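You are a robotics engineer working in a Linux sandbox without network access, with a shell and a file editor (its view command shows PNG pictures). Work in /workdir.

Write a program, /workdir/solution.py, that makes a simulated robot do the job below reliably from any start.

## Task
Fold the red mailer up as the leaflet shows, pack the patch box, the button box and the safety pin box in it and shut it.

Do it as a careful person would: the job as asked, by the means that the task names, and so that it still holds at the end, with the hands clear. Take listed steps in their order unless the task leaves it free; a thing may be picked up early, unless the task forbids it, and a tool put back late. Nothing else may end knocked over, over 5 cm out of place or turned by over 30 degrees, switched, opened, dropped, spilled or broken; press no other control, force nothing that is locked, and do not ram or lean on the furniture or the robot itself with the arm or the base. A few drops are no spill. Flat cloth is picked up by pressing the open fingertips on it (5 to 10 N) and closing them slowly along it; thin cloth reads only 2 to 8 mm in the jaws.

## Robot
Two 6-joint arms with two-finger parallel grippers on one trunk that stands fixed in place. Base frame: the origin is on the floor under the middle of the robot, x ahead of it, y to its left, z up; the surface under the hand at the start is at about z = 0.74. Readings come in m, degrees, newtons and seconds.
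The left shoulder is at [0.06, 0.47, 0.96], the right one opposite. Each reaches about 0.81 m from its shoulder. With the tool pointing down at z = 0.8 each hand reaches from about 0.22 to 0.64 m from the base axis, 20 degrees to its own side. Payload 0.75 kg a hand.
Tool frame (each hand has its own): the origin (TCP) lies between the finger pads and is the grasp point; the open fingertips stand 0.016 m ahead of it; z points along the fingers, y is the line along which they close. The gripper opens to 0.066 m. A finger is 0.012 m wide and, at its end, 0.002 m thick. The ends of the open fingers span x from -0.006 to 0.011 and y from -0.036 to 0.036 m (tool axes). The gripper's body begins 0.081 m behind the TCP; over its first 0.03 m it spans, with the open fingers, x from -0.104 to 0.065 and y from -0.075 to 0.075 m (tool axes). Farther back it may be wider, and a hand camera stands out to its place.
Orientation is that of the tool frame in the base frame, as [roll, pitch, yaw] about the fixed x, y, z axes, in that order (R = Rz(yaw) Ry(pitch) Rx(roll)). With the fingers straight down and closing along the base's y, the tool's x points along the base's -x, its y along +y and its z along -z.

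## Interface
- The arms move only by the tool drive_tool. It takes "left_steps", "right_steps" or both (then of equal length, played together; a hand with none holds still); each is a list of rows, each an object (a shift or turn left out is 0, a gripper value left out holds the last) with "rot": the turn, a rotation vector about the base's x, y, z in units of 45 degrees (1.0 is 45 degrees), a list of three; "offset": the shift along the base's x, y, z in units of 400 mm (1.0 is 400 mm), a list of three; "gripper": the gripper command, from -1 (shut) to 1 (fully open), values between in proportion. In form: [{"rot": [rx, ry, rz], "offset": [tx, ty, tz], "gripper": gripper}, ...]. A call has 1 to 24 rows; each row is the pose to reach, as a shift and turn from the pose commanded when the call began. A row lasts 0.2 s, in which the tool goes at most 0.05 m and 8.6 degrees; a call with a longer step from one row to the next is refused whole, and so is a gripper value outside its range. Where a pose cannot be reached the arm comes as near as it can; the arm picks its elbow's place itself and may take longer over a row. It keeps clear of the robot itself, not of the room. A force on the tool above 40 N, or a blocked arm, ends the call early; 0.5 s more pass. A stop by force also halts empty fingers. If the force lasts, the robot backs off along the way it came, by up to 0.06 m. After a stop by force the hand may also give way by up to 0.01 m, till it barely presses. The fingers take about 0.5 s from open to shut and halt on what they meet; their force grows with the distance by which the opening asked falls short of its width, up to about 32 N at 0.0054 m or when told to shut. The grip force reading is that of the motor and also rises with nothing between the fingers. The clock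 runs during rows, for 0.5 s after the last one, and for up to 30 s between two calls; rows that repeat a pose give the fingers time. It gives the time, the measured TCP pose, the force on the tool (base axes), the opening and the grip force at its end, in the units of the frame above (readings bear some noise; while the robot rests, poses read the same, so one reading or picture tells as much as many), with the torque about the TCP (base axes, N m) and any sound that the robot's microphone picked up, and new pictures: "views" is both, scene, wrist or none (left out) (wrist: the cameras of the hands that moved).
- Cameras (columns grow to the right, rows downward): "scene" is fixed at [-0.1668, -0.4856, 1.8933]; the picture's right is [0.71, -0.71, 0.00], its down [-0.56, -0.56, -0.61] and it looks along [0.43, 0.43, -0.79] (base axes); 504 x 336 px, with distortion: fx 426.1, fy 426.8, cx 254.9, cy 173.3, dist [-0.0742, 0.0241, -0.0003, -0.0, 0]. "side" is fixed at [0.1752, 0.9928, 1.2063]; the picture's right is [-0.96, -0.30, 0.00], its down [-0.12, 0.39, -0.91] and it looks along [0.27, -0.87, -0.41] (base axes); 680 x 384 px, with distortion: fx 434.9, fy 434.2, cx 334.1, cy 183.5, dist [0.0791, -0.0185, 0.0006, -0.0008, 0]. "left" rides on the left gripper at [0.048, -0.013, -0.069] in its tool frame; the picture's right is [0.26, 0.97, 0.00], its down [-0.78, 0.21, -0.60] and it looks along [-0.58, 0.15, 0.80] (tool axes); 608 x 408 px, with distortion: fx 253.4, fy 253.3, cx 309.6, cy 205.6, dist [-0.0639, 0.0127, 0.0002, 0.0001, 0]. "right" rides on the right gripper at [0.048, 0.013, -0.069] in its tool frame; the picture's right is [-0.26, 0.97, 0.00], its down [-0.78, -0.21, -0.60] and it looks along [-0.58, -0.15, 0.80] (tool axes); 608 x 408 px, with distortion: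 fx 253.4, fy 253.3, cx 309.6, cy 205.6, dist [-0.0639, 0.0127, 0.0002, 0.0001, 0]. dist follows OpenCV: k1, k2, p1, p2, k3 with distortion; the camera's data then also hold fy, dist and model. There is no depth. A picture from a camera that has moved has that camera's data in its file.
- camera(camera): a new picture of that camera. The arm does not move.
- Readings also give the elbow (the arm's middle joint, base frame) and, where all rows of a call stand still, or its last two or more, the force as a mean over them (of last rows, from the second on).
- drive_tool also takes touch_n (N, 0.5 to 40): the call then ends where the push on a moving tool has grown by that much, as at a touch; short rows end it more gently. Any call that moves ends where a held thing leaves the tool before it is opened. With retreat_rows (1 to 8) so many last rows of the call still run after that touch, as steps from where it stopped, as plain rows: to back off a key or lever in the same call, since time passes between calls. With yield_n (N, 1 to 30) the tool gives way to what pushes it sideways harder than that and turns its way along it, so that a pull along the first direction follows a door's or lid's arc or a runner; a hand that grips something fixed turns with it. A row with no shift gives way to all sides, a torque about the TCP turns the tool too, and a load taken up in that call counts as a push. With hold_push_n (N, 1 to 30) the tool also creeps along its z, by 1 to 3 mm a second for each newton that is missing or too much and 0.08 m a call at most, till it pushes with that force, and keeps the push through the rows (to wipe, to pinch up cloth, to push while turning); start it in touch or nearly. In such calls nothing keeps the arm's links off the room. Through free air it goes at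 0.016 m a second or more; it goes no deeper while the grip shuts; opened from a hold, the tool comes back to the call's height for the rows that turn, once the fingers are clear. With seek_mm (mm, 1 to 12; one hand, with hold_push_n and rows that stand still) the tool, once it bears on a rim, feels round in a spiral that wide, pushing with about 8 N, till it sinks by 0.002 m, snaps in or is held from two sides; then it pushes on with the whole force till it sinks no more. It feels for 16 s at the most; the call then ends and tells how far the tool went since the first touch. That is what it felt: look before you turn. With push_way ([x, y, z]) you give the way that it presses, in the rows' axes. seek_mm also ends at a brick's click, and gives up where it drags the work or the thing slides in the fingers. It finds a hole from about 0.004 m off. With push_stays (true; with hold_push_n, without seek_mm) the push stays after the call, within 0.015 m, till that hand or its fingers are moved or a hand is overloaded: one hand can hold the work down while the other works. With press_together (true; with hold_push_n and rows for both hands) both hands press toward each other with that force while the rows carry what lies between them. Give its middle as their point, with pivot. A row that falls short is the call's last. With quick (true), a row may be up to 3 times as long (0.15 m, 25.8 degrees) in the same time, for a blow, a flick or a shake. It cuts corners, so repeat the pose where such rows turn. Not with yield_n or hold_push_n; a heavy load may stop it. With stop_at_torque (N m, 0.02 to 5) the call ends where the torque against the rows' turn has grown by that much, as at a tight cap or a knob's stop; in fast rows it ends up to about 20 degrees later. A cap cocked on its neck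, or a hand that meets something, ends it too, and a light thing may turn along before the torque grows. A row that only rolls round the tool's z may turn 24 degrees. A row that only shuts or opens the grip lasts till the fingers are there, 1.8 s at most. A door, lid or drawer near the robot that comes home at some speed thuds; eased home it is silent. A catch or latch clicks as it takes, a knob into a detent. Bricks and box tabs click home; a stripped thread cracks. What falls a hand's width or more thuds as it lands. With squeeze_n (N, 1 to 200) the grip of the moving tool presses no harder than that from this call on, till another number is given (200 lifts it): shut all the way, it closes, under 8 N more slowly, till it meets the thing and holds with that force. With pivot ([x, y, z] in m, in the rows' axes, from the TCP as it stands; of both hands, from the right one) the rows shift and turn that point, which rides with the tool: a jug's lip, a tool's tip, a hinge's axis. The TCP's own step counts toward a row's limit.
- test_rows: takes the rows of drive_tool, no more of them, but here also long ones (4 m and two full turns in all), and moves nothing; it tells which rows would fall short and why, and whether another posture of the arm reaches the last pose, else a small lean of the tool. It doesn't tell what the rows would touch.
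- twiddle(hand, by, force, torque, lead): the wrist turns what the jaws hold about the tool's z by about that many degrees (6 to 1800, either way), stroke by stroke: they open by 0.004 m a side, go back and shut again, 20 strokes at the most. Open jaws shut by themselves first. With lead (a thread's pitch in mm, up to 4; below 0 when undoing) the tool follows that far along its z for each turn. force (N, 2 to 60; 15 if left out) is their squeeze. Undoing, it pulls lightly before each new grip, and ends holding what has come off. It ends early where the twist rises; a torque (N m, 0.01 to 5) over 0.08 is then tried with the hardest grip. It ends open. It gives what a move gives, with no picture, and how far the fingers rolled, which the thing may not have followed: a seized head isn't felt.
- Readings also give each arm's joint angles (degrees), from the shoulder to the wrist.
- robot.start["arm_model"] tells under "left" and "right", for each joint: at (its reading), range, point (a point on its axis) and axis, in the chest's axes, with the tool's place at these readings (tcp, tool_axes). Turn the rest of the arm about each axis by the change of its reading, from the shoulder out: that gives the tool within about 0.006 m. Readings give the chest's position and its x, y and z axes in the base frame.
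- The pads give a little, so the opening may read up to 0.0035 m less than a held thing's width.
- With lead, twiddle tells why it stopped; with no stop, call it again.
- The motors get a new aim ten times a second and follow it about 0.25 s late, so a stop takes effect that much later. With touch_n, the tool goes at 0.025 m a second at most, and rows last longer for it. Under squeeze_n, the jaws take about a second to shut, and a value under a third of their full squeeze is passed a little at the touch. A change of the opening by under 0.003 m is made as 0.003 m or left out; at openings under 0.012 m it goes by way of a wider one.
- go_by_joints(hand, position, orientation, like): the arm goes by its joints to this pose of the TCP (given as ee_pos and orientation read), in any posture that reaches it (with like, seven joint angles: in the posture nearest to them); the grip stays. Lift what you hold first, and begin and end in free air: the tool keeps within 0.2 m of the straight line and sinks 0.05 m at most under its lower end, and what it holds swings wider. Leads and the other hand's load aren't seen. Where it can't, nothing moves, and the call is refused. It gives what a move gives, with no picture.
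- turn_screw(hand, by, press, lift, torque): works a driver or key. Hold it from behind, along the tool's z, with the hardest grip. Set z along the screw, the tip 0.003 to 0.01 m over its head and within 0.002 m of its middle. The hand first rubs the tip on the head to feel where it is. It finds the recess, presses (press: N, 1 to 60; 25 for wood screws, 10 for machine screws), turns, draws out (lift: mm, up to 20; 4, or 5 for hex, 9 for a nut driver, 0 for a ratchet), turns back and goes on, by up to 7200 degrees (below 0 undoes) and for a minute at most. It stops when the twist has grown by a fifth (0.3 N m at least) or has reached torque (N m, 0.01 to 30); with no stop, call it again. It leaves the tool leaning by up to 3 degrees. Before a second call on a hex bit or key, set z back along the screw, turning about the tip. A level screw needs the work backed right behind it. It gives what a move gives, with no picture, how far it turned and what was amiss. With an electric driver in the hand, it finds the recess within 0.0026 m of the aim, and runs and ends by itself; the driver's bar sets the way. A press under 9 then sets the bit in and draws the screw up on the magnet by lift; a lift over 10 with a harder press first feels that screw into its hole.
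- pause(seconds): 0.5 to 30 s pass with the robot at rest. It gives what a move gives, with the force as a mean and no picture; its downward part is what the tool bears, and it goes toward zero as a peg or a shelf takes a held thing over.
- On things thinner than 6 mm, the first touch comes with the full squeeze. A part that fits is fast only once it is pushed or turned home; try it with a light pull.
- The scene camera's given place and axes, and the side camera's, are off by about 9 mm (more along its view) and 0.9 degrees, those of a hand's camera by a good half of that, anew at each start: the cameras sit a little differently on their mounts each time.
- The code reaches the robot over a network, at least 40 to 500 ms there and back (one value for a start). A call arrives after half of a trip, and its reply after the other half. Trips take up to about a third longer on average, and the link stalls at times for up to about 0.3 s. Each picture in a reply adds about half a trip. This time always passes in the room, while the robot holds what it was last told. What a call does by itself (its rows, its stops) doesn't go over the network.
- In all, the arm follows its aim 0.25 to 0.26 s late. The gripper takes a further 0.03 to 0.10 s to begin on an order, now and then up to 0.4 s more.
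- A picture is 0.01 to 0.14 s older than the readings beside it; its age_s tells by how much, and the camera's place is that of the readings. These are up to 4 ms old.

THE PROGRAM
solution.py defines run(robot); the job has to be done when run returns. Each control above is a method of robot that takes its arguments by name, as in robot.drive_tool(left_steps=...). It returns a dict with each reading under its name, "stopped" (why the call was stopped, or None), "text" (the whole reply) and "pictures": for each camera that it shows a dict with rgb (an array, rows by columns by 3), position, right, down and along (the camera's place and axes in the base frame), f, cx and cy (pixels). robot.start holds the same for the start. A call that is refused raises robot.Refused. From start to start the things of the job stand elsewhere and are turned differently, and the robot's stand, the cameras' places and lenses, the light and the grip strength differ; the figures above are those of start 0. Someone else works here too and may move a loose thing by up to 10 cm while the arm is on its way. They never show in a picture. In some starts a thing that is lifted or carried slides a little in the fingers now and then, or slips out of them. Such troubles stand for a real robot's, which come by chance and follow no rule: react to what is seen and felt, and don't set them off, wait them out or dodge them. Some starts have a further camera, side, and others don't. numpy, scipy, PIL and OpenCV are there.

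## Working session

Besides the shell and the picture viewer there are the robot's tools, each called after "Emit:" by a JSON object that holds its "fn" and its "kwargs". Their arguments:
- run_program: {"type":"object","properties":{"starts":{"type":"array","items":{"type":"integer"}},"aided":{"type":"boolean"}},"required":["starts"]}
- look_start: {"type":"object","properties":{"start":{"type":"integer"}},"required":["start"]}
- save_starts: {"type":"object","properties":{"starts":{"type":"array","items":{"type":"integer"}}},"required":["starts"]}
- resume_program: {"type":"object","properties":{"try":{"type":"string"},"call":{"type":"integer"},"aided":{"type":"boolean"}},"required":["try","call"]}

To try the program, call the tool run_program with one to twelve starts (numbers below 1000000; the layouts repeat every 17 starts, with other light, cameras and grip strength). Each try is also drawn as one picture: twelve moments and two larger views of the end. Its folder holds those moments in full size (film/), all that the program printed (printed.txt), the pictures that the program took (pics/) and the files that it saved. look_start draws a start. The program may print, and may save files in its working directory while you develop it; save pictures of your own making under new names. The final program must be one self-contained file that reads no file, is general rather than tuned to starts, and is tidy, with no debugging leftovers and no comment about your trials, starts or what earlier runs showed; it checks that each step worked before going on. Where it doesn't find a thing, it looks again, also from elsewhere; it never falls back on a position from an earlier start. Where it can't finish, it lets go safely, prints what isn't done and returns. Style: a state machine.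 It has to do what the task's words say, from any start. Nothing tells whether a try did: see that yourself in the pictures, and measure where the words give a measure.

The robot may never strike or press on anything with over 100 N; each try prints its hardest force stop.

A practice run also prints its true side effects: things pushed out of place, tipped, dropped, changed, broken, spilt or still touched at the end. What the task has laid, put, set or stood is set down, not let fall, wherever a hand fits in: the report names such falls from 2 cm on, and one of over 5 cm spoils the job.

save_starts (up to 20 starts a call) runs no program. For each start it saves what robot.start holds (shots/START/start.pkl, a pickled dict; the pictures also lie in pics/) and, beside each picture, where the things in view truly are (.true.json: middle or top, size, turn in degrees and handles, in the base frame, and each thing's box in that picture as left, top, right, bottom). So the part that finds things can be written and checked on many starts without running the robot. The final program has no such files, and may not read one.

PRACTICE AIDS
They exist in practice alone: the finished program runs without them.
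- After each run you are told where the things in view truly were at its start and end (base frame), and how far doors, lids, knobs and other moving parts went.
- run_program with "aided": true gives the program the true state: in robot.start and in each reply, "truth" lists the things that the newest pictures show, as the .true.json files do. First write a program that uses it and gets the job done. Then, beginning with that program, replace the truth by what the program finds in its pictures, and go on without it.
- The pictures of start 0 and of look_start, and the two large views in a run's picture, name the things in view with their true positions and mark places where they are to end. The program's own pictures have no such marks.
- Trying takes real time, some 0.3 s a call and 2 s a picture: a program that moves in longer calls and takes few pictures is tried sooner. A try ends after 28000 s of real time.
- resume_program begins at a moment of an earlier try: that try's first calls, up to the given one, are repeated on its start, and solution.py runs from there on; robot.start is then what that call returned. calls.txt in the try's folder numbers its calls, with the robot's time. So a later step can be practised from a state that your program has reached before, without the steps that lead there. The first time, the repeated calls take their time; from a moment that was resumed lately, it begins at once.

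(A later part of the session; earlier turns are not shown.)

```bash
cd /workdir && cat src/d_bench.py src/g_job.py dev2.py
```

```text
MIDDLE = Place(0.38, 0.01, 0)
TRAY = dict(front=88, back=88, lid=-13, lfe=90, lbe=90, rfe=90, rbe=90, lo=90, lt=90, li=90, ro=90, rt=90, ri=90)
SIGHTS = ((0, 10, 0, 0.3), (-35, 20, -40, 0.24), (35, 20, 40, 0.24), (0, 35, 0, 0.2), (-60, 5, 30, 0.3),
          (60, 5, -30, 0.3), (-20, 25, 70, 0.22), (20, 25, -70, 0.22))


def carried(panel, angles, point, R, *rest):
    """A pose that is given on the flat blank, taken along with this panel."""
    return (on(panel, point, angles), panel_frames(angles)[panel][0] @ R, *rest)


def lower_at(point, R, grip):
    """The pose that puts the lower of the two fingertips at this point."""
    return point + R[:, 1] * np.sign(R[2, 1]) * grip / 2, R, grip


def behind(mm, point, R, *rest):
    """The same pose, drawn back along the fingers."""
    return (point - R[:, 2] * mm, R, *rest)


def on_flat_wall(s):
    """The way in for a hand that holds the blank down by an inner side wall."""
    R = aim(30, 40)
    return [((-10, s * 205, z), R, 66, -EZ * force) for z, force in ((70, 0), (15, 0), (6.2, 0), (6.2, 20))]


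def on_base(s):
    """The way in for a hand that stands astride a pair of ears and holds the base down."""
    R = aim(0, 0, 180)
    return [((x, s * y, z), R, 66, -EZ * force)
            for x, y, z, force in ((-60, 150, 160, 0), (-15, 85, 130, 0), (-15, 85, 12, 0), (-15, 85, 3, 0),
                                   (-15, 85, 3, 18))]


def round_wall(s):
    """The way in for a hand that pinches a finished side wall from above."""
    R = aim(0, 0, 180)
    return [((x, s * y, z), R, grip, -EZ * force)
            for x, y, z, grip, force in ((-60, 150, 160, 40, 0), (-25, 95, 130, 40, 0), (-25, 95, 50, 40, 0),
                                         (-25, 95, 50, 0, 0), (-25, 95, 50, 0, 0), (-25, 95, 50, 0, 12))]


def on_wall(s):
    """The way in for a hand that presses on top of a finished side wall from outside."""
    R = aim(-90 * s, 62)
    return [((-10, s * y, z), R, 66, -EZ * force)
            for y, z, force in ((144, 105, 0), (94, 88, 0), (94, 80.3, 0), (94, 80.3, 12))]


class Bench:
    """What is known of the table and the things on it, with the moves and looks that all steps share.

    A pose in the mailer's frame is (point, axes, opening in mm, push in N)."""

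    def __init__(self, robot):
        self.rig = Rig(robot)
        self.left, self.right = self.rig.arms
        self.scene = SceneCamera(robot.start)
        self.cartons = make_cartons()
        self.place, self.places = None, []
        self.angles = dict.fromkeys(Mailer.names[1:], 0.0)
        self.free = np.zeros(GRID.shape[:2], bool)
        self.holds = {}

    def world(self, point, R, grip=0, push=(0, 0, 0)):
        return self.place.at(point), self.place.R @ R, grip / 1000, self.place.R @ A(push, float)

    def go(self, arm, *path, **options):
        self.rig.move(arm, *(self.world(*pose) for pose in path), **options)

    def jump(self, arm, pose, flip=False):
        p, R, *_ = self.world(*pose)
        self.rig.jump(arm, (p, R), flipped(arm.inverse(p - R @ TIP_IN_TOOL, R)) if flip else None)

    def other(self, arm):
        return self.left if arm is self.right else self.right

    def rest(self, arm):
        """Takes the hand up and out of the way."""
        self.rig.jump(arm, (A([0.3, arm.s * 0.4, 1.0]), aim(0, 0)))

    def stand_by(self, arm):
        """Takes the hand to where its camera looks into the mailer from the side."""
        self.jump(arm, ((-30, arm.s * 215, 185), aim(-90 * arm.s, 30)))

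    def hold(self, arm, way):
        """Has this hand hold the mailer in the given way, and takes the other hand off it."""
        if self.holds.get(arm.side, (None,))[0] != way.__name__:
            self.let_go(arm)
            path = [self.world(*pose) for pose in way(arm.s)]
            self.rig.jump(arm, path[0])
            self.rig.move(arm, *path[:-2])
            self.rig.settle(arm)
            self.holds[arm.side] = way.__name__, path
            self.rig.move(arm, *path[-2:], step=0.005)
        self.let_go(self.other(arm))

    def let_go(self, arm):
        if arm.side in self.holds:
            _, path = self.holds.pop(arm.side)
            self.rig.move(arm, *path[-2::-1])
            self.stand_by(arm) if self.place.near(MIDDLE, 0.08, 20) else self.rest(arm)

    def back_off(self, arm):
        """Frees a hand from whatever it was doing."""
        self.holds.pop(arm.side, None)
        p, R = arm.tip()
        grip = min(arm.width + 0.014, OPEN)
        self.rig.move(arm, (p, R, grip), (p - R[:, 2] * 0.09, R, grip), step=0.012, squeeze_n=200)
        self.rig.move(arm, (arm.goal[0] + EZ * max(0, 0.9 - arm.goal[0][2]), R, grip))

    def gaze(self, arm, target, swing, tilt, roll, height):
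        """A pose within reach from which the hand's camera sees the target, or the table short of it."""
        toward = unit((target - arm.shoulder) * [1, 1, 0])
        R = aim(math.degrees(math.atan2(toward[1], toward[0])) + swing, tilt, roll)
        ray = R @ [-0.22, 0, 0.975]
        p = target + ray * height / ray[2] - R @ [0.044, 0, -0.085]
        for short in np.arange(0, 0.4, 0.02):
            pose = p - toward * short, R
            if 0.25 < pose[0][0] < 0.54 and arm.reaches([pose]):
                return pose
        return None

    def spot_blank(self):
        """Searches the table for the flat blank, first with the fixed camera and then with the hands'."""
        for eyes in ([self.scene], [self.scene, *self.rig.arms]):
            views = self.rig.look(*eyes)
            self.place = find_blank(views)
            if self.place and fit_blank(views[0], self.place):
                return views[0]
        return None

    def take_sights(self, counts):
        """Looks at the flat blank from many sides, which calibrates arms and cameras and maps the free table."""
        for arm in self.rig.arms:
            self.rest(arm)
        first = self.spot_blank()
        if first is None:
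            return False
        eyes, index, looks = (self.scene, *self.rig.arms), len(self.places), [(self.scene, None, first)]
        for arm, count in zip(self.rig.arms, counts):
            for way in SIGHTS[:count]:
                pose = self.gaze(arm, self.place.at(20, arm.s * 50, 0), *way)
                if pose:
                    self.rig.jump(arm, pose)
                    view, = self.rig.look(arm)
                    looks.append((arm, arm.q, view))
                    arm.find_fingers(view)
            self.rest(arm)
        looks.append((self.scene, None, *self.rig.look(self.scene)))
        places = self.places + [self.place]
        for _ in range(2):
            for eye in eyes:
                eye.sights = [s for s in eye.sights if s[1] < index]
            for eye, q, view in looks:
                view.t, view.R = eye.camera(q)
                sight(eye, q, view, places[index], index)
            places, miss = calibrate(eyes, places)
        for arm in self.rig.arms:
            arm.goal = arm.tip(arm.aim)
        if miss > 3 or len(self.left.sights) < 4:
            return False
        self.place, self.places = places[index], places
        for eye, q, view in looks:
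            view.t, view.R = eye.camera(q)
            self.free |= bare_table(view)
        self.free |= under_mailer((GRID - self.place.t[:2]) @ self.place.R[:2, :2], margin=0.008)
        return True

    def survey(self, *arms, **guesses):
        """Measures the mailer's place and creases; guesses: angles worth trying for creases that were moved."""
        loose = {k: 1.0 if abs(a) < 4 else 3.0 for k, a in self.angles.items()} | dict.fromkeys(guesses, 10.0)
        starts = [self.angles | dict(zip(guesses, v)) for v in itertools.product(*guesses.values())]
        views = self.rig.look(self.scene, *arms)
        best = max((fit_mailer(views, self.place, angles, loose) for angles in starts), key=lambda fit: fit['hits'])
        if best['hits'] < 0.3 * best['sought'] or best['vague'] > 0.002:
            best = self.search(views, best, loose)
        self.place = best['place']
        for crease in {'front', 'back', 'lid', *guesses}:
            self.angles[crease] = best['angles'][crease]
        return best

    def search(self, views, best, loose):
        """Looks for a mailer that is not where it was left."""
        for dx, dy in itertools.product(np.arange(-0.09, 0.1, 0.03), repeat=2):
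            fit = fit_mailer(views, Place(self.place.x + dx, self.place.y + dy, self.place.yaw), best['angles'],
                             loose, 0.025)
            best = fit if fit['hits'] > 1.2 * best['hits'] else best
        if best['hits'] < 40:
            raise Trouble('the mailer cannot be made out')
        return best

    def pinches(self, arm, low, high):
        """Whether the opening of the hand lies between these millimetres."""
        return low < arm.width * 1000 < high
class Job(Folds, Boxes):
    """The state machine. A state is a step with the state to go to if it fails; if it works, the next one follows."""

    def __init__(self, robot):
        super().__init__(robot)
        self.station, self.parked, self.carried = None, set(), None

    def states(self):
        L, R = self.left, self.right
        patch, button, pins = self.cartons
        table = [('find the blank', self.take_sights, [(8, 6)], None),
                 ('find the boxes', self.find_boxes, [], None)]
        table += [(f'set the {box.name} aside', self.park, [box], None) for box in (button, patch, pins)]
        table += [('slide the blank', self.bring_to_station, [], None),
                  ('measure the blank', self.take_sights, [(4, 8)], None),
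                  ('lift the wing', self.lift_wing, [], None),
                  ('fold the back wall', self.fold_back_wall, [], None),
                  ('lift the front edge', self.lift_front_edge, [], None),
                  ('fold the front wall', self.fold_front_wall, [], None),
                  ('shift the tray', self.shift_tray, [], None)]
        table += [(f'fold the {arm.side} {wall} ear', self.fold_ear, [arm, wall], None)
                  for arm in (L, R) for wall in ('front', 'back')]
        table += [('lean the lid back', self.lean_lid_back, [R], None),
                  ('right the front wall', self.right_front_wall, [R], None)]
        for arm in (R, L):
            table += [(f'lift the {arm.side} edge', self.lift_side_edge, [arm], None),
                      (f'raise the {arm.side} wall', self.raise_side_wall, [arm], f'lift the {arm.side} edge'),
                      (f'roll the {arm.side} wall', self.roll_side_wall, [arm], None),
                      (f'lock the {arm.side} wall', self.lock_side_wall, [arm], None)]
        for box in (patch, button, pins):
            table += [(f'pack the {box.name}', self.pack, [box], None),
                      (f'stow the {box.name}', self.stow, [box], None)]
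        table += [('fold the tuck flap', self.fold_tuck, [R], None),
                  ('fold the right wing', self.fold_wing, [R], None),
                  ('fold the left wing', self.fold_wing, [L], None),
                  ('shut the lid', self.shut_lid, [L], None)]
        return table

    def bring_to_station(self):
        for _ in range(4):
            self.drag(self.station)
            if self.place.near(self.station, 0.008, 2.5):
                return True
        return False

    def attempt(self, name, step, arguments):
        try:
            return step(*arguments)
        except Stopped as stop:
            print(f'Stopped while trying to {name}: {stop}')
            self.carried = None
            self.back_off(stop.arm)
            return False

    def work(self, index=0):
        table = self.states()
        names, failures = [state[0] for state in table], collections.Counter()
        try:
            while index < len(table):
                name, step, arguments, fallback = table[index]
                if self.attempt(name, step, arguments):
                    index += 1
                    continue
                failures[name] += 1
                if failures[name] == 4:
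                    raise Trouble(f'could not {name}')
                index = names.index(fallback or name)
        except (Trouble, Stopped) as trouble:
            print(f'Gave up: {trouble}. Not done: {", ".join(names[index:])}.')
        self.finish()

    def finish(self):
        for arm in self.rig.arms:
            self.let_go(arm)
        for arm in self.rig.arms:
            self.rest(arm)


def run(robot):
    Job(robot).work()
# appended to the real program in dev builds: logging, truth comparison, checkpoints
import sys; sys.path.insert(0,'/workdir')
import lab, pickle, time
NAMES={'front':'front wall','back':'back wall','lid':'lid','tuck':'tuck flap'}
for _s,_w in (('l','left'),('r','right')):
    NAMES.update({_s+'fe':_w+' front ear',_s+'be':_w+' back ear',_s+'w':_w+' lid wing',_s+'o':_w+' outer wall',_s+'t':_w+' wall top',_s+'i':_w+' inner wall'})
def exact_place(T):
    m=T['red mailer']; pl=Place(m['centre'][0],m['centre'][1],m['yaw']+90); U=[(0,0)]; V=[m['centre'][:2]]
    for n,u in (('front wall',(-59,0)),('back wall',(59,0)),('left outer wall',(0,98.3)),('right outer wall',(0,-98.3))):
        if n in T: U.append(u); V.append(T[n]['pivot'][:2])
    U=A(U)/1000; V=A(V); f=least_squares(lambda x:np.append((U@rz(x[2])[:2,:2].T+x[:2]-V).ravel(),(x[2]-pl.yaw)*.001),[pl.x,pl.y,pl.yaw]); return Place(*f.x)
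class Dev(Job):
    def true(self):
        P=self.rig.robot; return {k:P.ALL[n]['now'] for k,n in NAMES.items() if n in P.ALL}
    def perr(self):
        T=self.rig.robot.ALL
        if 'red mailer' not in T: return '(%.3f %.3f %.0f)'%(self.place.x,self.place.y,self.place.yaw)
        e=exact_place(T); return '(%.3f %.3f %.0f) err %.1f %.1f %.1f'%(e.x,e.y,e.yaw,*e.local(self.place.t)[:2],self.place.yaw-e.yaw)+(' tilt%d'%T['red mailer']['tilt'] if T['red mailer']['tilt'] else '')
    def survey(self,*arms,**g):
        P=self.rig.robot; before=(self.place,dict(self.angles)); look=self.rig.look; got=[]
        self.rig.look=lambda *e:(got.append(look(*e)),got[-1])[1]
        try: best=super().survey(*arms,**g)
        finally: del self.rig.look
        t=self.true(); ks=[k for k in self.angles if k in g or (k in('front','back','lid') and abs(self.angles[k])>3) or abs(t.get(k,self.angles[k])-self.angles[k])>5]
        print('   [%d] survey %s h%d/%d v%.1f '%(P.n,self.perr(),best['hits'],best['sought'],best['vague']*1000)+' '.join('%s=%.0f%s'%(k,self.angles[k],'/%.0f'%t[k] if k in t else '') for k in ks))
        pickle.dump(dict(n=P.n,views=[dict(v.__dict__,rgb=v.rgb.astype('uint8')) for v in got[0]],place=before[0].__dict__,angles=before[1],guess=g,true=t,T=dict(P.ALL)),open('sv_%04d.pkl'%P.n,'wb'))
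        return best
    def pinches(self,arm,a,b):
        ok=super().pinches(arm,a,b); print('   [%d] width %.1f%s'%(self.rig.robot.n,arm.width*1000,'' if ok else ' !!')); return ok
    def take_sights(self,c):
        ok=super().take_sights(c); print('   sights',[len(e.sights) for e in (self.scene,*self.rig.arms)],'fingers',[len(a.finger_fits) for a in self.rig.arms],'miss %.2f'%MISS[-1] if MISS else '',self.place and self.perr(),self.left.offsets,self.right.offsets); return ok
    def boxes(self):
        T=self.rig.robot.ALL; out=[]
        for b in self.cartons:
            if b.centre is None: continue
            s='%s (%.3f %.3f %.0f)'%(b.name[:3],*b.centre[:2],wrap(b.yaw,180))
            if b.name in T: t=T[b.name]; s+=' err %s'%np.append((b.centre-t['centre'])*1e3,wrap(b.yaw-t['yaw'],180)).round()+(' tilt%d'%t['tilt'] if t.get('tilt') else '')
            out.append(s)
        return '; '.join(out)
    def attempt(self,name,step,args):
        P=self.rig.robot; i=[s[0] for s in self.states()].index(name)
        if STOP and name==STOP: raise Trouble('dev stop')
        print('[%d] t=%.0f #%d %s'%(P.n,P.time,i,name)); lab.save2(self,P.n,i)
        ok=super().attempt(name,step,args)
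        if 'box' in name: print('   ',self.boxes())
        if not ok: print('   FAILED',name,' '.join('%s=%.0f'%kv for kv in self.true().items() if abs(kv[1])>3))
        return ok
MISS=[]; _cal=calibrate
def calibrate(*a):
    r=_cal(*a); MISS.append(r[1]); return r
def body(P):
    if RESUME:
        job,i=lab.load2(*RESUME,P,globals()); job.work(i if START is None else START)
    else: Dev(P).work()
def run(robot): lab.main(robot,body)
```

```bash
cd /workdir && cat src/e_folds.py
```

```text
class Folds(Bench):
    """The steps that fold the mailer. Each tells whether it has worked."""

    def drag(self, goal):
        """Slides the flat blank to the goal with two fingertips on its base."""
        arm, start, R = self.left, self.place, aim(-self.place.yaw, 0)
        self.jump(arm, ((0, 0, 90), R))
        self.go(arm, ((0, 0, 90), R, 66))
        self.survey(arm)
        start = self.place
        self.go(arm, ((0, 0, 12), R, 66))
        self.rig.settle(arm)
        self.go(arm, ((0, 0, 3), R, 66), ((0, 0, 3), R, 66, -EZ * 14), step=0.005)
        path = []
        for share in (0.25, 0.5, 0.75, 1):
            self.place = start.toward(goal, share, 1.2 * share)
            path.append(self.world((0, 0, 3), R, 66, -EZ * 14))
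        self.rig.move(arm, *path, step=0.01, turn=2)
        self.go(arm, ((0, 0, 3), R, 66), ((0, 0, 12), R, 66), ((-30, 0, 170), R, 66))
        self.place = goal
        self.survey(arm)

    def lever(self, arm, panel, edge, out, roll, lean, angle, press, squeeze, wait):
        """Bends a flat panel up by its edge: one finger stands on the panel while the other squeezes the edge."""
        n = A([cosd(out), sind(out), 0])
        R, z = rot(n, lean) @ aim(out + 180, 1.9, roll), 2.05 + 4.9 * sind(abs(lean))

        def at(gap, up=0, bend=0, force=0, grip=66):
            return carried(panel, {panel: bend}, A([*edge, z + up]) + n * (gap - 33), R, grip, -EZ * force)

        self.go(arm, at(3, 70))
        self.survey(arm)
        self.go(arm, at(3, 20), at(3, 5), step=0.015)
        self.rig.settle(arm)
        self.go(arm, at(3), at(3, force=press), step=0.005)
        self.go(arm, *[at(0.5, force=press, grip=52)] * 4, squeeze_n=squeeze)
        if self.pinches(arm, 56, 65):
            self.go(arm, *(at(0.5, 0, angle * share, press, 52) for share in (1 / 3, 2 / 3, 1)), turn=3)
            self.rig.wait(wait)
            worked, half = self.pinches(arm, 56, 65), angle / 2
            self.go(arm, at(0.5, 0, half, press / 2, 52))
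        else:
            worked, half = False, 0
        self.go(arm, at(3, 0, half, 2), at(3, 4, half), at(3, 30, half))
        self.go(arm, at(3, 70), squeeze_n=200)
        return worked

    def lift_wing(self):
        """Bends the lid's left wing up, so that it can serve as a handle."""
        self.hold(self.right, on_flat_wall)
        self.jump(self.left, ((190, 120, 110), aim(-90, 0, -90)))
        if not self.lever(self.left, 'lw', (200, 151), 90, -90, -22, 38, 16, 10, 3):
            return False
        self.angles['lw'] = 17
        return True

    def fold_back_wall(self):
        """Takes the lid by its wing and carries it far over, till the back wall stays upright."""
        arm, now = self.left, self.angles
        self.hold(self.right, on_flat_wall)

        def wing(back, bend, grip=0, off=0, out=0, lid=0):
            return carried('lw', dict(back=back, lid=lid, lw=bend), (195, 122 + out, 1.5 + off), aim(-90, 90, -90), grip)

        def scoop(y, z):
            return lower_at(A([195, y, z]), aim(-90, 60, -90), 66)

        way_out = [((-10, 200, 200), aim(-100, 70, -90), 30), ((-120, 130, 200), aim(-110, 50, -90), 30)]
        if now['back'] < 20:
            self.go(arm, ((-20, 60, 130), aim(-90, 0, -90), 66))
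            self.jump(arm, scoop(175, 90), flip=True)
            self.go(arm, scoop(165, 20))
            self.rig.settle(arm)
            self.go(arm, scoop(160, 5), scoop(135, 5), step=0.01)
            self.go(arm, wing(0, 35, 50, 22), wing(0, 35, 12, 3), wing(0, 35), step=0.005)
        else:
            self.jump(arm, way_out[1], flip=True)
            self.go(arm, way_out[0], *(wing(now['back'], 0, grip, out=out, lid=now['lid'])
                                       for grip, out in ((50, 60), (50, 0), (0, 0), (0, 0))))
        if not self.pinches(arm, 1, 9):
            self.back_off(arm)
            return False
        backs = [a for a in (15, 28, 40, 55, 70, 83, 95, 108, 120, 130, 140, 150, 157) if a > now['back']]
        bends = np.interp(backs, (15, 95, 160), (35, 5, -24))
        self.go(arm, *map(wing, backs, bends), step=0.015)
        self.rig.wait(9)
        self.go(arm, wing(140, -14), wing(120, -5), wing(100, 0, lid=-8), wing(93, 0, lid=-25), wing(92, 0, lid=-45))
        self.rig.wait(4)
        self.go(arm, wing(95, 0, lid=-30), wing(96, 0, lid=-20), wing(90, 0, lid=-15), step=0.012)
        self.go(arm, wing(90, 0, 30, lid=-15), wing(90, 0, 30, out=60, lid=-15))
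        now.update(back=85, lid=-13, lw=0, lbe=-12, rbe=-12)
        self.go(arm, *way_out)
        self.jump(arm, ((-130, 100, 200), aim(0, 2, 90)))
        self.survey(arm, back=(85, 70, 100), lid=(-13, 2, -28))
        return now['back'] > 77

    def lift_front_edge(self):
        self.hold(self.right, on_flat_wall)
        if not self.lever(self.left, 'front', (-132, 40), 180, 90, 0, 34, 15, 16, 7):
            return False
        self.angles['front'] = 14
        return True

    def fold_front_wall(self):
        """Scoops the front wall up and pushes it far over, till it stays upright."""
        arm, y = self.left, -25
        self.hold(self.right, on_flat_wall)

        def low(x, z, tilt, grip=66):
            return lower_at(A([x, y, z]), aim(0, tilt, 90), grip)

        def pinch(front, grip=0, off=0):
            return carried('front', dict(front=front), (-114, y, 1.5 + off), aim(0, 90, 90), grip)

        def push(front, tilt):
            x, _, z = on('front', (-116, y, -0.5), dict(front=front))
            return low(x, z, tilt, 30)

        if self.angles['front'] < 35:
            self.go(arm, low(-135, 70, 30), low(-142, 25, 50))
            self.rig.settle(arm)
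            self.go(arm, low(-138, 5, 52), low(-116, 5, 52), step=0.008)
            self.go(arm, pinch(36, 50, 23), pinch(42, 12, 4), pinch(45), step=0.005)
            if not self.pinches(arm, 1, 12):
                self.back_off(arm)
                return False
            self.go(arm, pinch(58), pinch(72), pinch(85), step=0.008)
        else:
            self.go(arm, low(-125, 110, 25, 30), push(self.angles['front'] - 25, 25), push(85, 25), step=0.015)
        self.go(arm, push(100, 25), push(120, 35), push(140, 35), push(160, 32), step=0.008)
        self.rig.wait(8)
        self.go(arm, push(140, 35), push(115, 35), push(95, 35), push(80, 35), low(-85, 100, 30, 30), step=0.012)
        self.angles.update(front=87, lfe=-11, rfe=-11)
        self.go(arm, ((-130, 100, 200), aim(0, 2, 90), 36))
        self.survey(arm, front=(87, 72, 102, 55, 14))
        return self.angles['front'] > 77

    def shift_tray(self):
        """Takes the mailer by its front wall to the middle, where both hands reach its sides."""
        arm, R = self.left, aim(0, 0, 90)
        for other in self.rig.arms:
            self.let_go(other)
        self.rest(self.right)

        def at(z, grip=0):
            return (-61, 35, z), R, grip

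        self.jump(arm, ((-130, 100, 200), R))
        self.go(arm, at(110, 36), at(55, 36), at(55), at(55), at(59))
        if self.pinches(arm, 1, 6):
            start, path = self.place, []
            turned = Place(MIDDLE.x, start.y - 0.1 * (start.y - MIDDLE.y), 0.15 * start.yaw)
            for self.place in (start.toward(turned, 0.5), turned, turned.toward(MIDDLE, 0.5, 1), MIDDLE):
                path.append(self.world(*at(59)))
            self.rig.move(arm, *path, step=0.012, turn=3)
        self.go(arm, at(55), at(55, 30), at(130, 30), ((-80, 200, 150), R, 30))
        self.stand_by(arm)
        self.survey(arm)
        return self.place.near(MIDDLE, 0.015, 5)

    def fold_ear(self, arm, wall):
        """Sweeps an ear in with the shut fingers and on beyond square, till it stays in."""
        s, k, ear = arm.s, 1 if wall == 'back' else -1, arm.side[0] + wall[0] + 'e'
        self.hold(self.other(arm), on_base)
        stand = min(self.angles[wall], 88)

        def at(a):
            azimuth = np.interp(a, (0, 90, 155), (-92, -88, -80) if k > 0 else (-87, -88, -96))
            point = on(ear, (k * 73, s * (95 + np.interp(a, (30, 100), (47, 36))), -3), {ear: a, wall: stand})
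            early = np.interp(a, (25, 55, 85), (1, 0.3, 0))
            return point + EZ * 5 * early, aim(s * azimuth, 56 - 6 * early, s * 32 * early * (k > 0))

        first = min(self.angles[ear], 85) - 20
        self.jump(arm, behind(70, *at(first)))
        self.go(arm, behind(70, *at(first)), at(first))
        self.go(arm, *(at(a) for a in (0, 25, 55, 85, 115, 140, 157) if a > first), step=0.01)
        self.rig.wait(6)
        self.go(arm, at(135), at(110), at(85), at(72), behind(70, *at(72)), step=0.012)
        self.stand_by(arm)
        self.survey(arm, **{ear: (89, 74, 104, 55, 30, 0)})
        return self.angles[ear] > 82

    def lean_lid_back(self, arm):
        """Bends the lid back by a wing, so that it stays out of the side walls' way, and sets the back wall upright."""
        s, now = arm.s, self.angles
        self.hold(self.other(arm), on_base)
        R = rz(-15 * s) @ aim(-90 * s, 90, -90 * s)

        def at(back, lid, grip=0, out=0):
            return carried('lid', dict(back=back, lid=lid), (195, s * (122 + out), 1.5), R, grip)

        back, lid = now['back'], now['lid']
        self.jump(arm, at(back, lid, out=90))
        self.go(arm, at(back, lid, 50, 70), at(back, lid, 50), at(back, lid), at(back, lid))
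        if self.pinches(arm, 1, 6):
            if lid > -8:
                self.go(arm, at(84, -15), at(88, -30), at(92, -45), step=0.008)
                self.rig.wait(4)
            self.go(arm, at(95, -30), at(98, -22), at(90, -15), step=0.01)
            back, lid = 90, -15
        self.go(arm, at(back, lid, 40), at(back, lid, 40, 90))
        self.stand_by(arm)
        self.survey(arm, back=(87, 77), lid=(-13, 0))
        return now['back'] > 81 and now['back'] + now['lid'] < 85

    def right_front_wall(self, arm):
        """Nudges the front wall upright, where folding its ears has tipped it outward."""
        self.hold(self.other(arm), on_base)

        def at(x):
            return A([x, arm.s * 89, 48]), aim(-90 * arm.s, 56)

        self.jump(arm, behind(60, *at(-95)))
        self.go(arm, behind(60, *at(-95)), at(-95))
        self.go(arm, at(-62), at(-80), step=0.007)
        self.go(arm, behind(60, *at(-80)))
        self.stand_by(arm)
        self.survey(arm, front=(87, 77))
        return self.angles['front'] > 81

    def hold_for_wall(self, arm):
        other = self.other(arm)
        self.hold(other, round_wall if self.angles[other.side[0] + 'i'] > 70 else on_base)

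    def lift_side_edge(self, arm):
        s, inner = arm.s, arm.side[0] + 'i'
        self.hold_for_wall(arm)
        self.jump(arm, ((0, s * 215, 110), aim(-90 * s, 2, 90 * s)))
        worked = self.lever(arm, inner, (0, s * 248.5), 90 * s, 90 * s, 0, 34, 15, 16, 6)
        self.angles[inner] = 13 * worked
        self.go(arm, ((0, s * 230, 110), aim(-90 * s, 0, 90 * s), 66))
        return worked

    @staticmethod
    def jaws(s, point, tilt, grip, end):
        """A pose for work on a side wall; end: +1 puts the upper fingertip at the point, -1 the lower one."""
        across = A([0, -s * cosd(tilt), sind(tilt)])
        return point - end * across * grip / 2, rot(EX, -s * tilt) @ rot(EY, -7) @ aim(-90 * s, 0, -90 * s), grip

    def raise_side_wall(self, arm):
        """Scoops up the edge of a side wall and carries the wall upright, so that it stays half raised."""
        s, (outer, inner) = arm.s, (arm.side[0] + k for k in 'oi')
        self.hold_for_wall(arm)

        def scoop(y, z, tilt):
            return self.jaws(s, A([-25, s * y, z]), tilt, 66, -1)

        def pinch(a, b, grip=0, off=0, reach=52):
            point = on(inner, (-25, s * (178.2 + reach), 1.5 + off), {outer: a, inner: b})
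            return self.jaws(s, point, 90 - a - b, grip, 0)

        self.jump(arm, scoop(265, 60, 45))
        self.go(arm, scoop(260, 20, 52))
        self.rig.settle(arm)
        self.go(arm, scoop(256, 6, 54), scoop(232, 6, 54), step=0.01)
        self.go(arm, pinch(0, 34, 50, 23), pinch(0, 40, 12, 4), pinch(2, 41), step=0.005)
        if not self.pinches(arm, 1, 9):
            self.back_off(arm)
            return False
        self.go(arm, pinch(15, 33), pinch(30, 25), pinch(45, 20), pinch(60, 15), pinch(75, 11), pinch(90, 8), step=0.012)
        self.rig.wait(3)
        worked = self.pinches(arm, 1, 9)
        self.go(arm, pinch(70, 10), pinch(50, 12), pinch(50, 12, 30), pinch(50, 12, 30, reach=95), step=0.015)
        self.angles.update({outer: 48, inner: 13})
        return worked

    def roll_side_wall(self, arm):
        """Sweeps the inner wall over the ears and down, squeezes the double wall and slides its tabs to their slots."""
        s, (outer, top, inner) = arm.s, (arm.side[0] + k for k in 'oti')
        self.hold_for_wall(arm)

        def sweep(a, curl, tilt):
            reach = np.interp(curl, (92, 145), (52, 59))
            point = on(inner, (-25, s * (178.2 + reach), -0.5), {outer: a, top: curl / 2, inner: curl / 2})
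            gap = np.interp(curl, (120, 160), (103.5, 101)) - s * point[1]
            return self.jaws(s, point, tilt, 66 if curl < 100 else min(66, gap / cosd(tilt)), 1)

        def astride(y, z, grip):
            return self.jaws(s, A([-25, s * y, z]), 0, grip, 0)

        above = self.jaws(s, A([-25, s * 235, 125]), 55, 66, 1)
        self.jump(arm, above)
        self.go(arm, above, self.jaws(s, A([-25, s * 215, 112]), 58, 66, 1))
        self.go(arm, *(sweep(*stage) for stage in ((50, 12, 58), (70, 25, 52), (86, 50, 40), (90, 70, 27), (90, 92, 17),
                                                   (90, 120, 14), (90, 145, 9), (90, 160, 3))), step=0.008)
        self.go(arm, astride(92, 18, 14), astride(95, 21, 0), astride(95, 21, 0))
        rolled = self.pinches(arm, 6, 12)
        if rolled:
            self.go(arm, *[astride(95, 21, 0)] * 3, squeeze_n=4)
            self.go(arm, astride(95, 14, 0), step=0.003)
            self.go(arm, *[astride(95, 14, 24)] * 2, squeeze_n=200)
            self.angles.update({outer: 90, top: 80, inner: 100})
        self.go(arm, astride(92, 14 if rolled else 21, 40), astride(92, 110, 40))
        return rolled

    def lock_side_wall(self, arm):
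        """Presses on top of the rolled wall till its tabs are home."""
        s, (outer, top, inner) = arm.s, (arm.side[0] + k for k in 'oti')
        self.hold_for_wall(arm)

        def at(z, force=0):
            return (-25, s * 93, z), aim(0, 0, -90 * s), 0, -EZ * force

        self.go(arm, at(110), at(84))
        self.rig.settle(arm)
        self.go(arm, at(76), at(75, 22), step=0.004)
        self.go(arm, at(76), at(120), step=0.012)
        self.angles.update({outer: 90, top: 90, inner: 90})
        self.stand_by(arm)
        self.survey(arm)
        return self.rig.clicks >= 2 * sum(self.angles[k] > 70 for k in ('li', 'ri'))

    def fold_tuck(self, arm):
        """Takes the tuck flap by its end and bends it till it stays well turned in."""
        s, now = arm.s, self.angles
        self.hold(self.other(arm), on_wall)

        def at(tuck, grip=0, out=0):
            return carried('tuck', now | dict(tuck=tuck), (283, s * (64 + out), 1.5), aim(-90 * s, 90, 90 * s), grip)

        first = now['tuck']
        self.stand_by(arm)
        self.jump(arm, at(first, out=110))
        self.go(arm, at(first, 50, 60), at(first, 50), at(first), at(first))
        if self.pinches(arm, 1, 6):
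            self.go(arm, *map(at, np.linspace(first, 112, 7)[1:]), turn=8)
            self.rig.wait(2)
            self.go(arm, at(85), at(60), turn=8)
            first = 60
        self.go(arm, at(first, 16), at(first, 16, 90))
        self.stand_by(arm)
        self.survey(arm, tuck=(60, 45, 75, 25, 0))
        return now['tuck'] > 45

    def fold_wing(self, arm):
        """Rolls a wing of the lid over with one finger and squeezes it against the other, till it stays square."""
        s, wing, now = arm.s, arm.side[0] + 'w', self.angles
        self.hold(self.other(arm), on_wall)
        R, lid = rz(-15 * s) @ aim(-90 * s, 90, -90 * s), now['lid']

        def at(a, forward=0, margin=66, out=0):
            height = 42 * sind(a) + (1.5 if a > 90 else -4) * abs(cosd(a))
            grip = min(66, height + 1.5 + margin) if a > 90 else 66
            point = 200, s * (87.2 + 42 * cosd(a) + 1.5 * sind(a) + out), 1.5 + height - grip / 2
            return carried('lid', dict(back=now['back'], lid=lid + forward), point, R, grip)

        first = min(now[wing], 85) - 25
        self.jump(arm, at(first, out=90))
        self.go(arm, at(first, out=50), at(first))
        self.go(arm, *(at(*stage) for stage in ((10, 8), (35, 16), (65, 16), (95, 14), (120, 12, 8), (142, 10, 2),
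                                                (160, 10, 0)) if stage[0] > first), step=0.01)
        self.rig.wait(2)
        self.go(arm, at(135, 10, 6), at(110, 10, 10), at(85, 10), at(70, 10), at(70, 10, out=90), step=0.012)
        self.stand_by(arm)
        self.survey(arm, **{wing: (90, 75, 105, 50, 0)})
        return now[wing] > 84

    def shut_lid(self, arm):
        """Brings the lid down with one finger on it and one on the tuck flap, which so goes in behind the front wall."""
        s, now = arm.s, self.angles
        self.hold(self.other(arm), on_wall)

        def astride(lid, tuck, down, back, grip=None, tilt=0, push=(0, 0, 0)):
            angles = dict(back=90, lid=lid, tuck=tuck)
            flap, top = on('tuck', (247 + down, s * 30, -1), angles), on('lid', (247 - back, s * 30, -1), angles)
            if grip is None:
                grip, tilt = np.linalg.norm(top - flap), math.degrees(math.atan2(top[2] - flap[2], top[0] - flap[0]))
            half = A([cosd(tilt), 0, sind(tilt)]) * grip / 2
            return flap + half if down else top - half, rot(EY, -tilt) @ aim(-90 * s, 22), grip, push

        first = astride(now['back'] + now['lid'] - 90, now['tuck'], 38, 0, 66)
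        self.go(arm, ((20, s * 190, 270), aim(-90 * s, 35), 66), (first[0] + EZ * 30, *first[1:]))
        self.go(arm, first, astride(15, 78, 38, 0, 60, 0, (0, 0, -2)),
                *(astride(*stage, push=(ahead, 0, -3)) for *stage, ahead in (
                    (30, 95, 40, 24, 1), (42, 112, 40, 34, 2), (52, 120, 40, 40, 3), (58, 118, 38, 40, 3),
                    (65, 112, 34, 40, 3))), step=0.008)
        self.go(arm, *(astride(lid, 90, 0, 38, 66, tilt, (0, 0, -3)) for lid, tilt in ((66, 22), (75, 12), (84, 5), (91, 0))),
                step=0.006)
        self.rig.wait(8)
        point, R, grip, _ = astride(88, 90, 0, 38, 66)
        self.go(arm, (point, R, grip), (point + EZ * 15, R, grip), step=0.008)
        self.go(arm, (point + EZ * 110, R, grip))
        now.update(back=90, lid=90, tuck=90, lw=90, rw=90)
        self.stand_by(arm)
        self.survey(arm, lid=(90, 80, 65, 45, 25))
        return now['lid'] > 86
```

```bash
cd /workdir && cat src/f_boxes.py t5.py
```

```text
STATIONS = [Place(*v) for v in ((0.44, 0.165, 29), (0.43, 0.18, 33), (0.42, 0.18, 37), (0.41, 0.19, 41))]
SEARCH = ((0.42, -0.06), (0.45, -0.25), (0.3, -0.2), (0.36, 0.06))
ROW = {'patch box': 52, 'button box': -55}


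class Boxes(Bench):
    """The steps that move the three boxes, all with the right hand."""

    def clear(self, poses, angles=None, place=None):
        """Whether the open hand stays off the mailer in these poses."""
        P = np.vstack([p + HAND_POINTS @ R.T for p, R, *_ in poses])
        return gap_to_mailer(P, place or self.place, angles or self.angles) > 0.01

    def look_over(self, target, swing):
        """Pictures of this part of the table from the right hand and the fixed camera."""
        pose = self.gaze(self.right, target, swing, 8, 0, 0.3)
        if pose is None or not self.clear([pose]):
            return []
        self.rig.jump(self.right, pose)
        views = self.rig.look(self.right, self.scene)
        self.free |= bare_table(views[0])
        return views

    def look_for(self, box):
        """Searches for a box, first where it was last seen."""
        targets = ([] if box.centre is None else [box.centre]) + [A([x, y, TABLE]) for x, y in SEARCH]
        for swing, target in itertools.product((40, -30), targets):
            self.rest(self.right)
            if box.find(self.look_over(target, swing)):
                return
        raise Trouble(f'the {box.name} cannot be found')

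    def find_boxes(self):
        views = [view for x, y in SEARCH[:3] for view in self.look_over(A([x, y, TABLE]), 40)]
        for box in self.cartons:
            if not box.find(views):
                self.look_for(box)
            self.free |= box.covers(np.dstack([GRID, GRID[..., 0] * 0]), (0.012, 0.012))
        self.free = cv2.morphologyEx(self.free.astype('uint8'), cv2.MORPH_CLOSE, np.ones((3, 3))) > 0
        self.station = self.choose_station()
        return True

    def choose_station(self):
        """Where the front and back walls are folded: the first place at which the blank's far half has room."""
        room = cv2.distanceTransform(self.free.astype('uint8'), cv2.DIST_L2, 5) * CELL

        def margin(place):
            P = RIM @ place.R.T + place.t
            return min(cells(room, P[P[:, 0] > 0.45]).min(), 0.018)

        return max(STATIONS, key=margin)

    def packing_axes(self, place):
        return place.R @ aim(0, 10, 180)

    def packing_grasp(self, centre, yaw, angles=None, place=None):
        """Axes with which the hand can take a box that lies so and carry it into the mailer, or None."""
        place = place or self.place
        goal = place.at(0, 0, 100), self.packing_axes(place)
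        for azimuth in sorted((wrap(yaw), wrap(yaw + 180)), key=lambda a: abs(a + 40)):
            R = aim(azimuth, 10, 180)
            poses = [(centre + EZ * up, R) for up in (-0.003, 0.04)]
            if abs(azimuth) < 165 and self.right.reaches(poses + [goal]) and self.clear(poses, angles, place):
                return R
        return None

    def spots(self, box, others):
        """Places for a box that keep out of the folding's way and from which it can be packed, the best first."""
        P = np.dstack([GRID, GRID[..., 0] * 0])
        X, Y, _ = np.moveaxis(MIDDLE.local(P), -1, 0)
        taken = ~self.free | ((abs(X) < 72) & (Y > -300)) | under_mailer(self.station.local(P) / 1000, margin=0.015)
        room = cv2.distanceTransform((~taken).astype('uint8'), cv2.DIST_L2, 5) * CELL
        found = []
        for x, y, yaw in itertools.product(np.arange(0.24, 0.575, 0.01), np.arange(-0.36, -0.15, 0.01), (0, -45, -90)):
            centre = A([x, y, TABLE + box.size[2] / 2])
            spare = cells(room, box.footprint(centre, yaw)).min()
            if spare > 0.007 and not any(other.covers(box.footprint(centre, yaw, (0.004, 0.012)), (0.004, 0.012)).any()
                                         for other in others):
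                found.append((math.hypot(x - 0.55, y + 0.3) - 2 * min(spare, 0.016), centre, yaw))
        for _, centre, yaw in sorted(found, key=lambda spot: spot[0]):
            if self.packing_grasp(centre, yaw, TRAY, MIDDLE) is not None:
                yield centre, yaw

    def plan_parking(self, boxes, others):
        """A place for each of these boxes, or None if there is no room for all."""
        if not boxes:
            return {}
        for centre, yaw in itertools.islice(self.spots(boxes[0], others + boxes[1:]), 0, 60, 4):
            parked = copy.copy(boxes[0])
            parked.centre, parked.yaw = centre, yaw
            rest = self.plan_parking(boxes[1:], others + [parked])
            if rest is not None:
                return rest | {parked.name: (centre, yaw)}
        return None

    def hover(self, box, choose):
        """Brings the open hand over a box and makes sure of its place; choose() gives the hand's axes."""
        arm = self.right
        for _ in range(4):
            R, thought = choose(), box.centre
            if R is None:
                return None
            self.rig.jump(arm, (thought + EZ * 0.07, R))
            self.rig.move(arm, (thought + EZ * 0.04, R, OPEN))
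            views = self.rig.look(arm)
            if not (box.fit(views, box.centre, box.yaw) or box.find(views)):
                self.look_for(box)
            elif np.linalg.norm(box.centre - thought) < 0.012:
                return choose()
        return None

    def pick(self, box, R):
        """Takes the box by its long sides and lifts it a little."""
        arm, at = self.right, box.centre - EZ * 0.003
        self.rig.move(arm, (at + EZ * 0.018, R, OPEN))
        self.rig.settle(arm)
        self.rig.move(arm, (at, R, OPEN), step=0.006, touch_n=16)
        self.rig.move(arm, *[(at, R, 0)] * 3, squeeze_n=10)
        if not self.has(box):
            self.back_off(arm)
            return False
        self.carried = box
        self.rig.move(arm, (at + EZ * 0.028, R, 0), step=0.012, carrying=True)
        return True

    def has(self, box):
        return self.pinches(self.right, box.size[1] * 1000 - 5, box.size[1] * 1000 + 3)

    def set_down(self, box, centre, R, spare):
        """Lowers the carried box to this place and opens the fingers by the spare width."""
        arm = self.right
        p, axes = arm.tip()
        yaw = math.degrees(math.atan2(axes[1, 1], axes[0, 1])) - 90
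        if box.fit(self.rig.look(arm), p + EZ * 0.003, yaw, held=True):
            centre = centre - R[:, 0] * (axes[:, 0] @ (box.centre - p - EZ * 0.003)) * [1, 1, 0]
        if not self.has(box):
            raise Stopped(arm, f'the {box.name} has slipped out')
        at = centre - EZ * 0.0035
        self.rig.move(arm, (A([*at[:2], p[2]]), R, 0), (at + EZ * 0.018, R, 0), step=0.02, carrying=True)
        self.rig.settle(arm)
        self.rig.move(arm, (at, R, 0), step=0.005, carrying=True)
        self.carried = None
        self.rig.move(arm, *[(at, R, box.size[1] + spare)] * 2, squeeze_n=200)
        self.rig.move(arm, (at + EZ * 0.02, R, None), (A([*at[:2], max(p[2], TABLE + 0.05)]), R, None), step=0.015)
        box.centre, box.yaw, box.pitch = centre, math.degrees(math.atan2(R[1, 1], R[0, 1])) - 90, 0

    def slide(self, box, R, centre, yaw, offset=(0, 0, 0), height=0.05):
        """Presses on top of a box with the fingertips and slides it to the given place."""
        arm, top = self.right, offset + EZ * (box.size[2] / 2 + 0.0049 * abs(R[2, 0]))
        turn = rz(wrap(yaw - box.yaw, 180))
        start, end = (box.centre + top, R, 0.016), (centre + turn @ top, turn @ R, 0.016)
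        self.rig.move(arm, (start[0] + EZ * height, *start[1:]), (start[0] + EZ * 0.006, *start[1:]))
        self.rig.settle(arm)
        self.rig.move(arm, start, (*start, -EZ * 8), (*end, -EZ * 8), end, (end[0] + EZ * 0.01, *end[1:]), step=0.005)
        self.rig.move(arm, (end[0] + EZ * height, end[1], OPEN))
        box.centre, box.yaw = centre, yaw

    def draw_near(self, box):
        """Slides a box that lies too far off toward the right shoulder."""
        toward = unit((box.centre - self.right.shoulder) * [1, 1, 0])
        azimuth = math.degrees(math.atan2(toward[1], toward[0]))
        R = self.hover(box, lambda: next((R for R in (aim(azimuth, tilt) for tilt in (25, 35, 45))
                                          if self.right.reaches([(box.centre + EZ * up, R) for up in (0, 0.07)])), None))
        if R is None:
            raise Trouble(f'the {box.name} is out of reach')
        self.slide(box, R, box.centre - toward * 0.06, box.yaw)

    def park(self, box):
        """Sets a box aside, out of the way of the folding."""
        arm, waiting = self.right, [b for b in self.cartons if b is box or b.name not in self.parked]
        plan = self.plan_parking(waiting, [b for b in self.cartons if b not in waiting])
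        if plan is None:
            raise Trouble('there is no room to set the boxes aside')
        centre, yaw = plan[box.name]

        def ways():
            for tilt, azimuth, end in itertools.product((10, -10, 22, -22, -32), (box.yaw, box.yaw + 180), (yaw, yaw + 180)):
                poses = [(box.centre + EZ * up, aim(azimuth, tilt, 180)) for up in (0.07, -0.003)]
                if abs(wrap(end - azimuth)) < 150 and arm.reaches(poses + [(centre, aim(end, tilt, 180))]):
                    yield poses[0][1], aim(end, tilt, 180)
            yield None, None

        if self.hover(box, lambda: next(ways())[0]) is None:
            self.draw_near(box)
            return False
        R, final = next(ways())
        if not self.pick(box, R):
            return False
        self.rig.move(arm, (centre + EZ * 0.025, final, 0), carrying=True)
        self.set_down(box, centre, final, 0.016)
        self.parked.add(box.name)
        return box.fit(self.rig.look(arm), box.centre, box.yaw)

    def corners(self, box):
        """The least and the greatest X and Y of a box in the mailer's frame."""
        P = self.place.local(box.footprint())[:, :2]
        return P.min(0), P.max(0)

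    def look_inside(self, box):
        """Measures the mailer and a box that has been put into it."""
        self.go(self.right, ((-5, self.place.local(box.centre)[1] / 2, 110), aim(0, 10, 180), 66))
        self.survey(self.right)
        views = self.rig.look(self.right)
        return box.fit(views, box.centre, box.yaw) or box.find(views, CARD)

    def pack(self, box):
        """Carries a box round the lid's wing and sets it down in the mailer, as far to its side as the fingers allow."""
        arm = self.right
        self.hold(self.left, on_wall)
        if box.name in ROW:
            y = np.clip(ROW[box.name], -27, 18)
        else:
            y = (self.corners(self.cartons[0])[0][1] + self.corners(self.cartons[1])[1][1]) / 2
        x, R = self.place.local(box.centre)[0], aim(0, 10, 180)
        self.jump(arm, ((-20, -260, 120), R))
        self.go(arm, ((x, -265, 90), R, 66))
        grasp = self.hover(box, lambda: self.packing_grasp(box.centre, box.yaw))
        if grasp is None or not self.pick(box, grasp):
            return False
        self.go(arm, ((x, -250, 35), R), ((-5, -240, 35), R), ((-5, -150, 100), R), ((0, y, 100), R), carrying=True)
        self.set_down(box, self.place.at(3, y, 11), self.packing_axes(self.place), 0.012 if box.name in ROW else 0.005)
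        return self.look_inside(box)

    def stow(self, box):
        """Slides a packed box to its place in the row, clear of where the lid's flaps come down."""
        side = np.sign(ROW.get(box.name, 0))
        y = ROW.get(box.name, self.place.local(box.centre)[1])
        low, high = self.corners(box)
        if low[0] > -50 and max(high[1], -low[1]) < 81.5 and abs((low + high)[1] / 2 - y) < 3:
            self.go(self.right, ((-20, -260, 120), aim(0, 10, 180), 66))
            return True
        self.slide(box, self.place.R @ aim(30 * side, 18, 180), self.place.at(3, y, 11), self.place.yaw,
                   self.place.R @ A([0, -0.008 * side, 0]), 0.08)
        self.look_inside(box)
        return False
import dry,mock,sys,time
from core import *
mock.Mock.quiet=True
class Q(dry.Dry):
    loud=False
    def bring_to_station(self): raise Trouble('')
    def finish(self): pass
dry.Dry=Q; ims=[]
for s in range(17):
    print(s); J=dry.make(s); t=time.time(); J.work(); im=np.dstack([J.free*120]*3).astype('uint8')
    def put(P,c):
        i,j=np.round((P[:,:2]-GRID[0,0])/CELL).astype(int).T; im[np.clip(i,0,im.shape[0]-1),np.clip(j,0,im.shape[1]-1)]=c
    put(RIM@J.station.R.T+J.station.t,(0,0,255))
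    for b in J.cartons: put(b.footprint(),(0,255,255))
    ims.append(im[::-1,::-1])
ims+=[ims[0]*0]*3; cv2.imwrite('v/a.png',np.vstack([np.hstack(ims[i:i+4]) for i in range(0,20,4)]))
```

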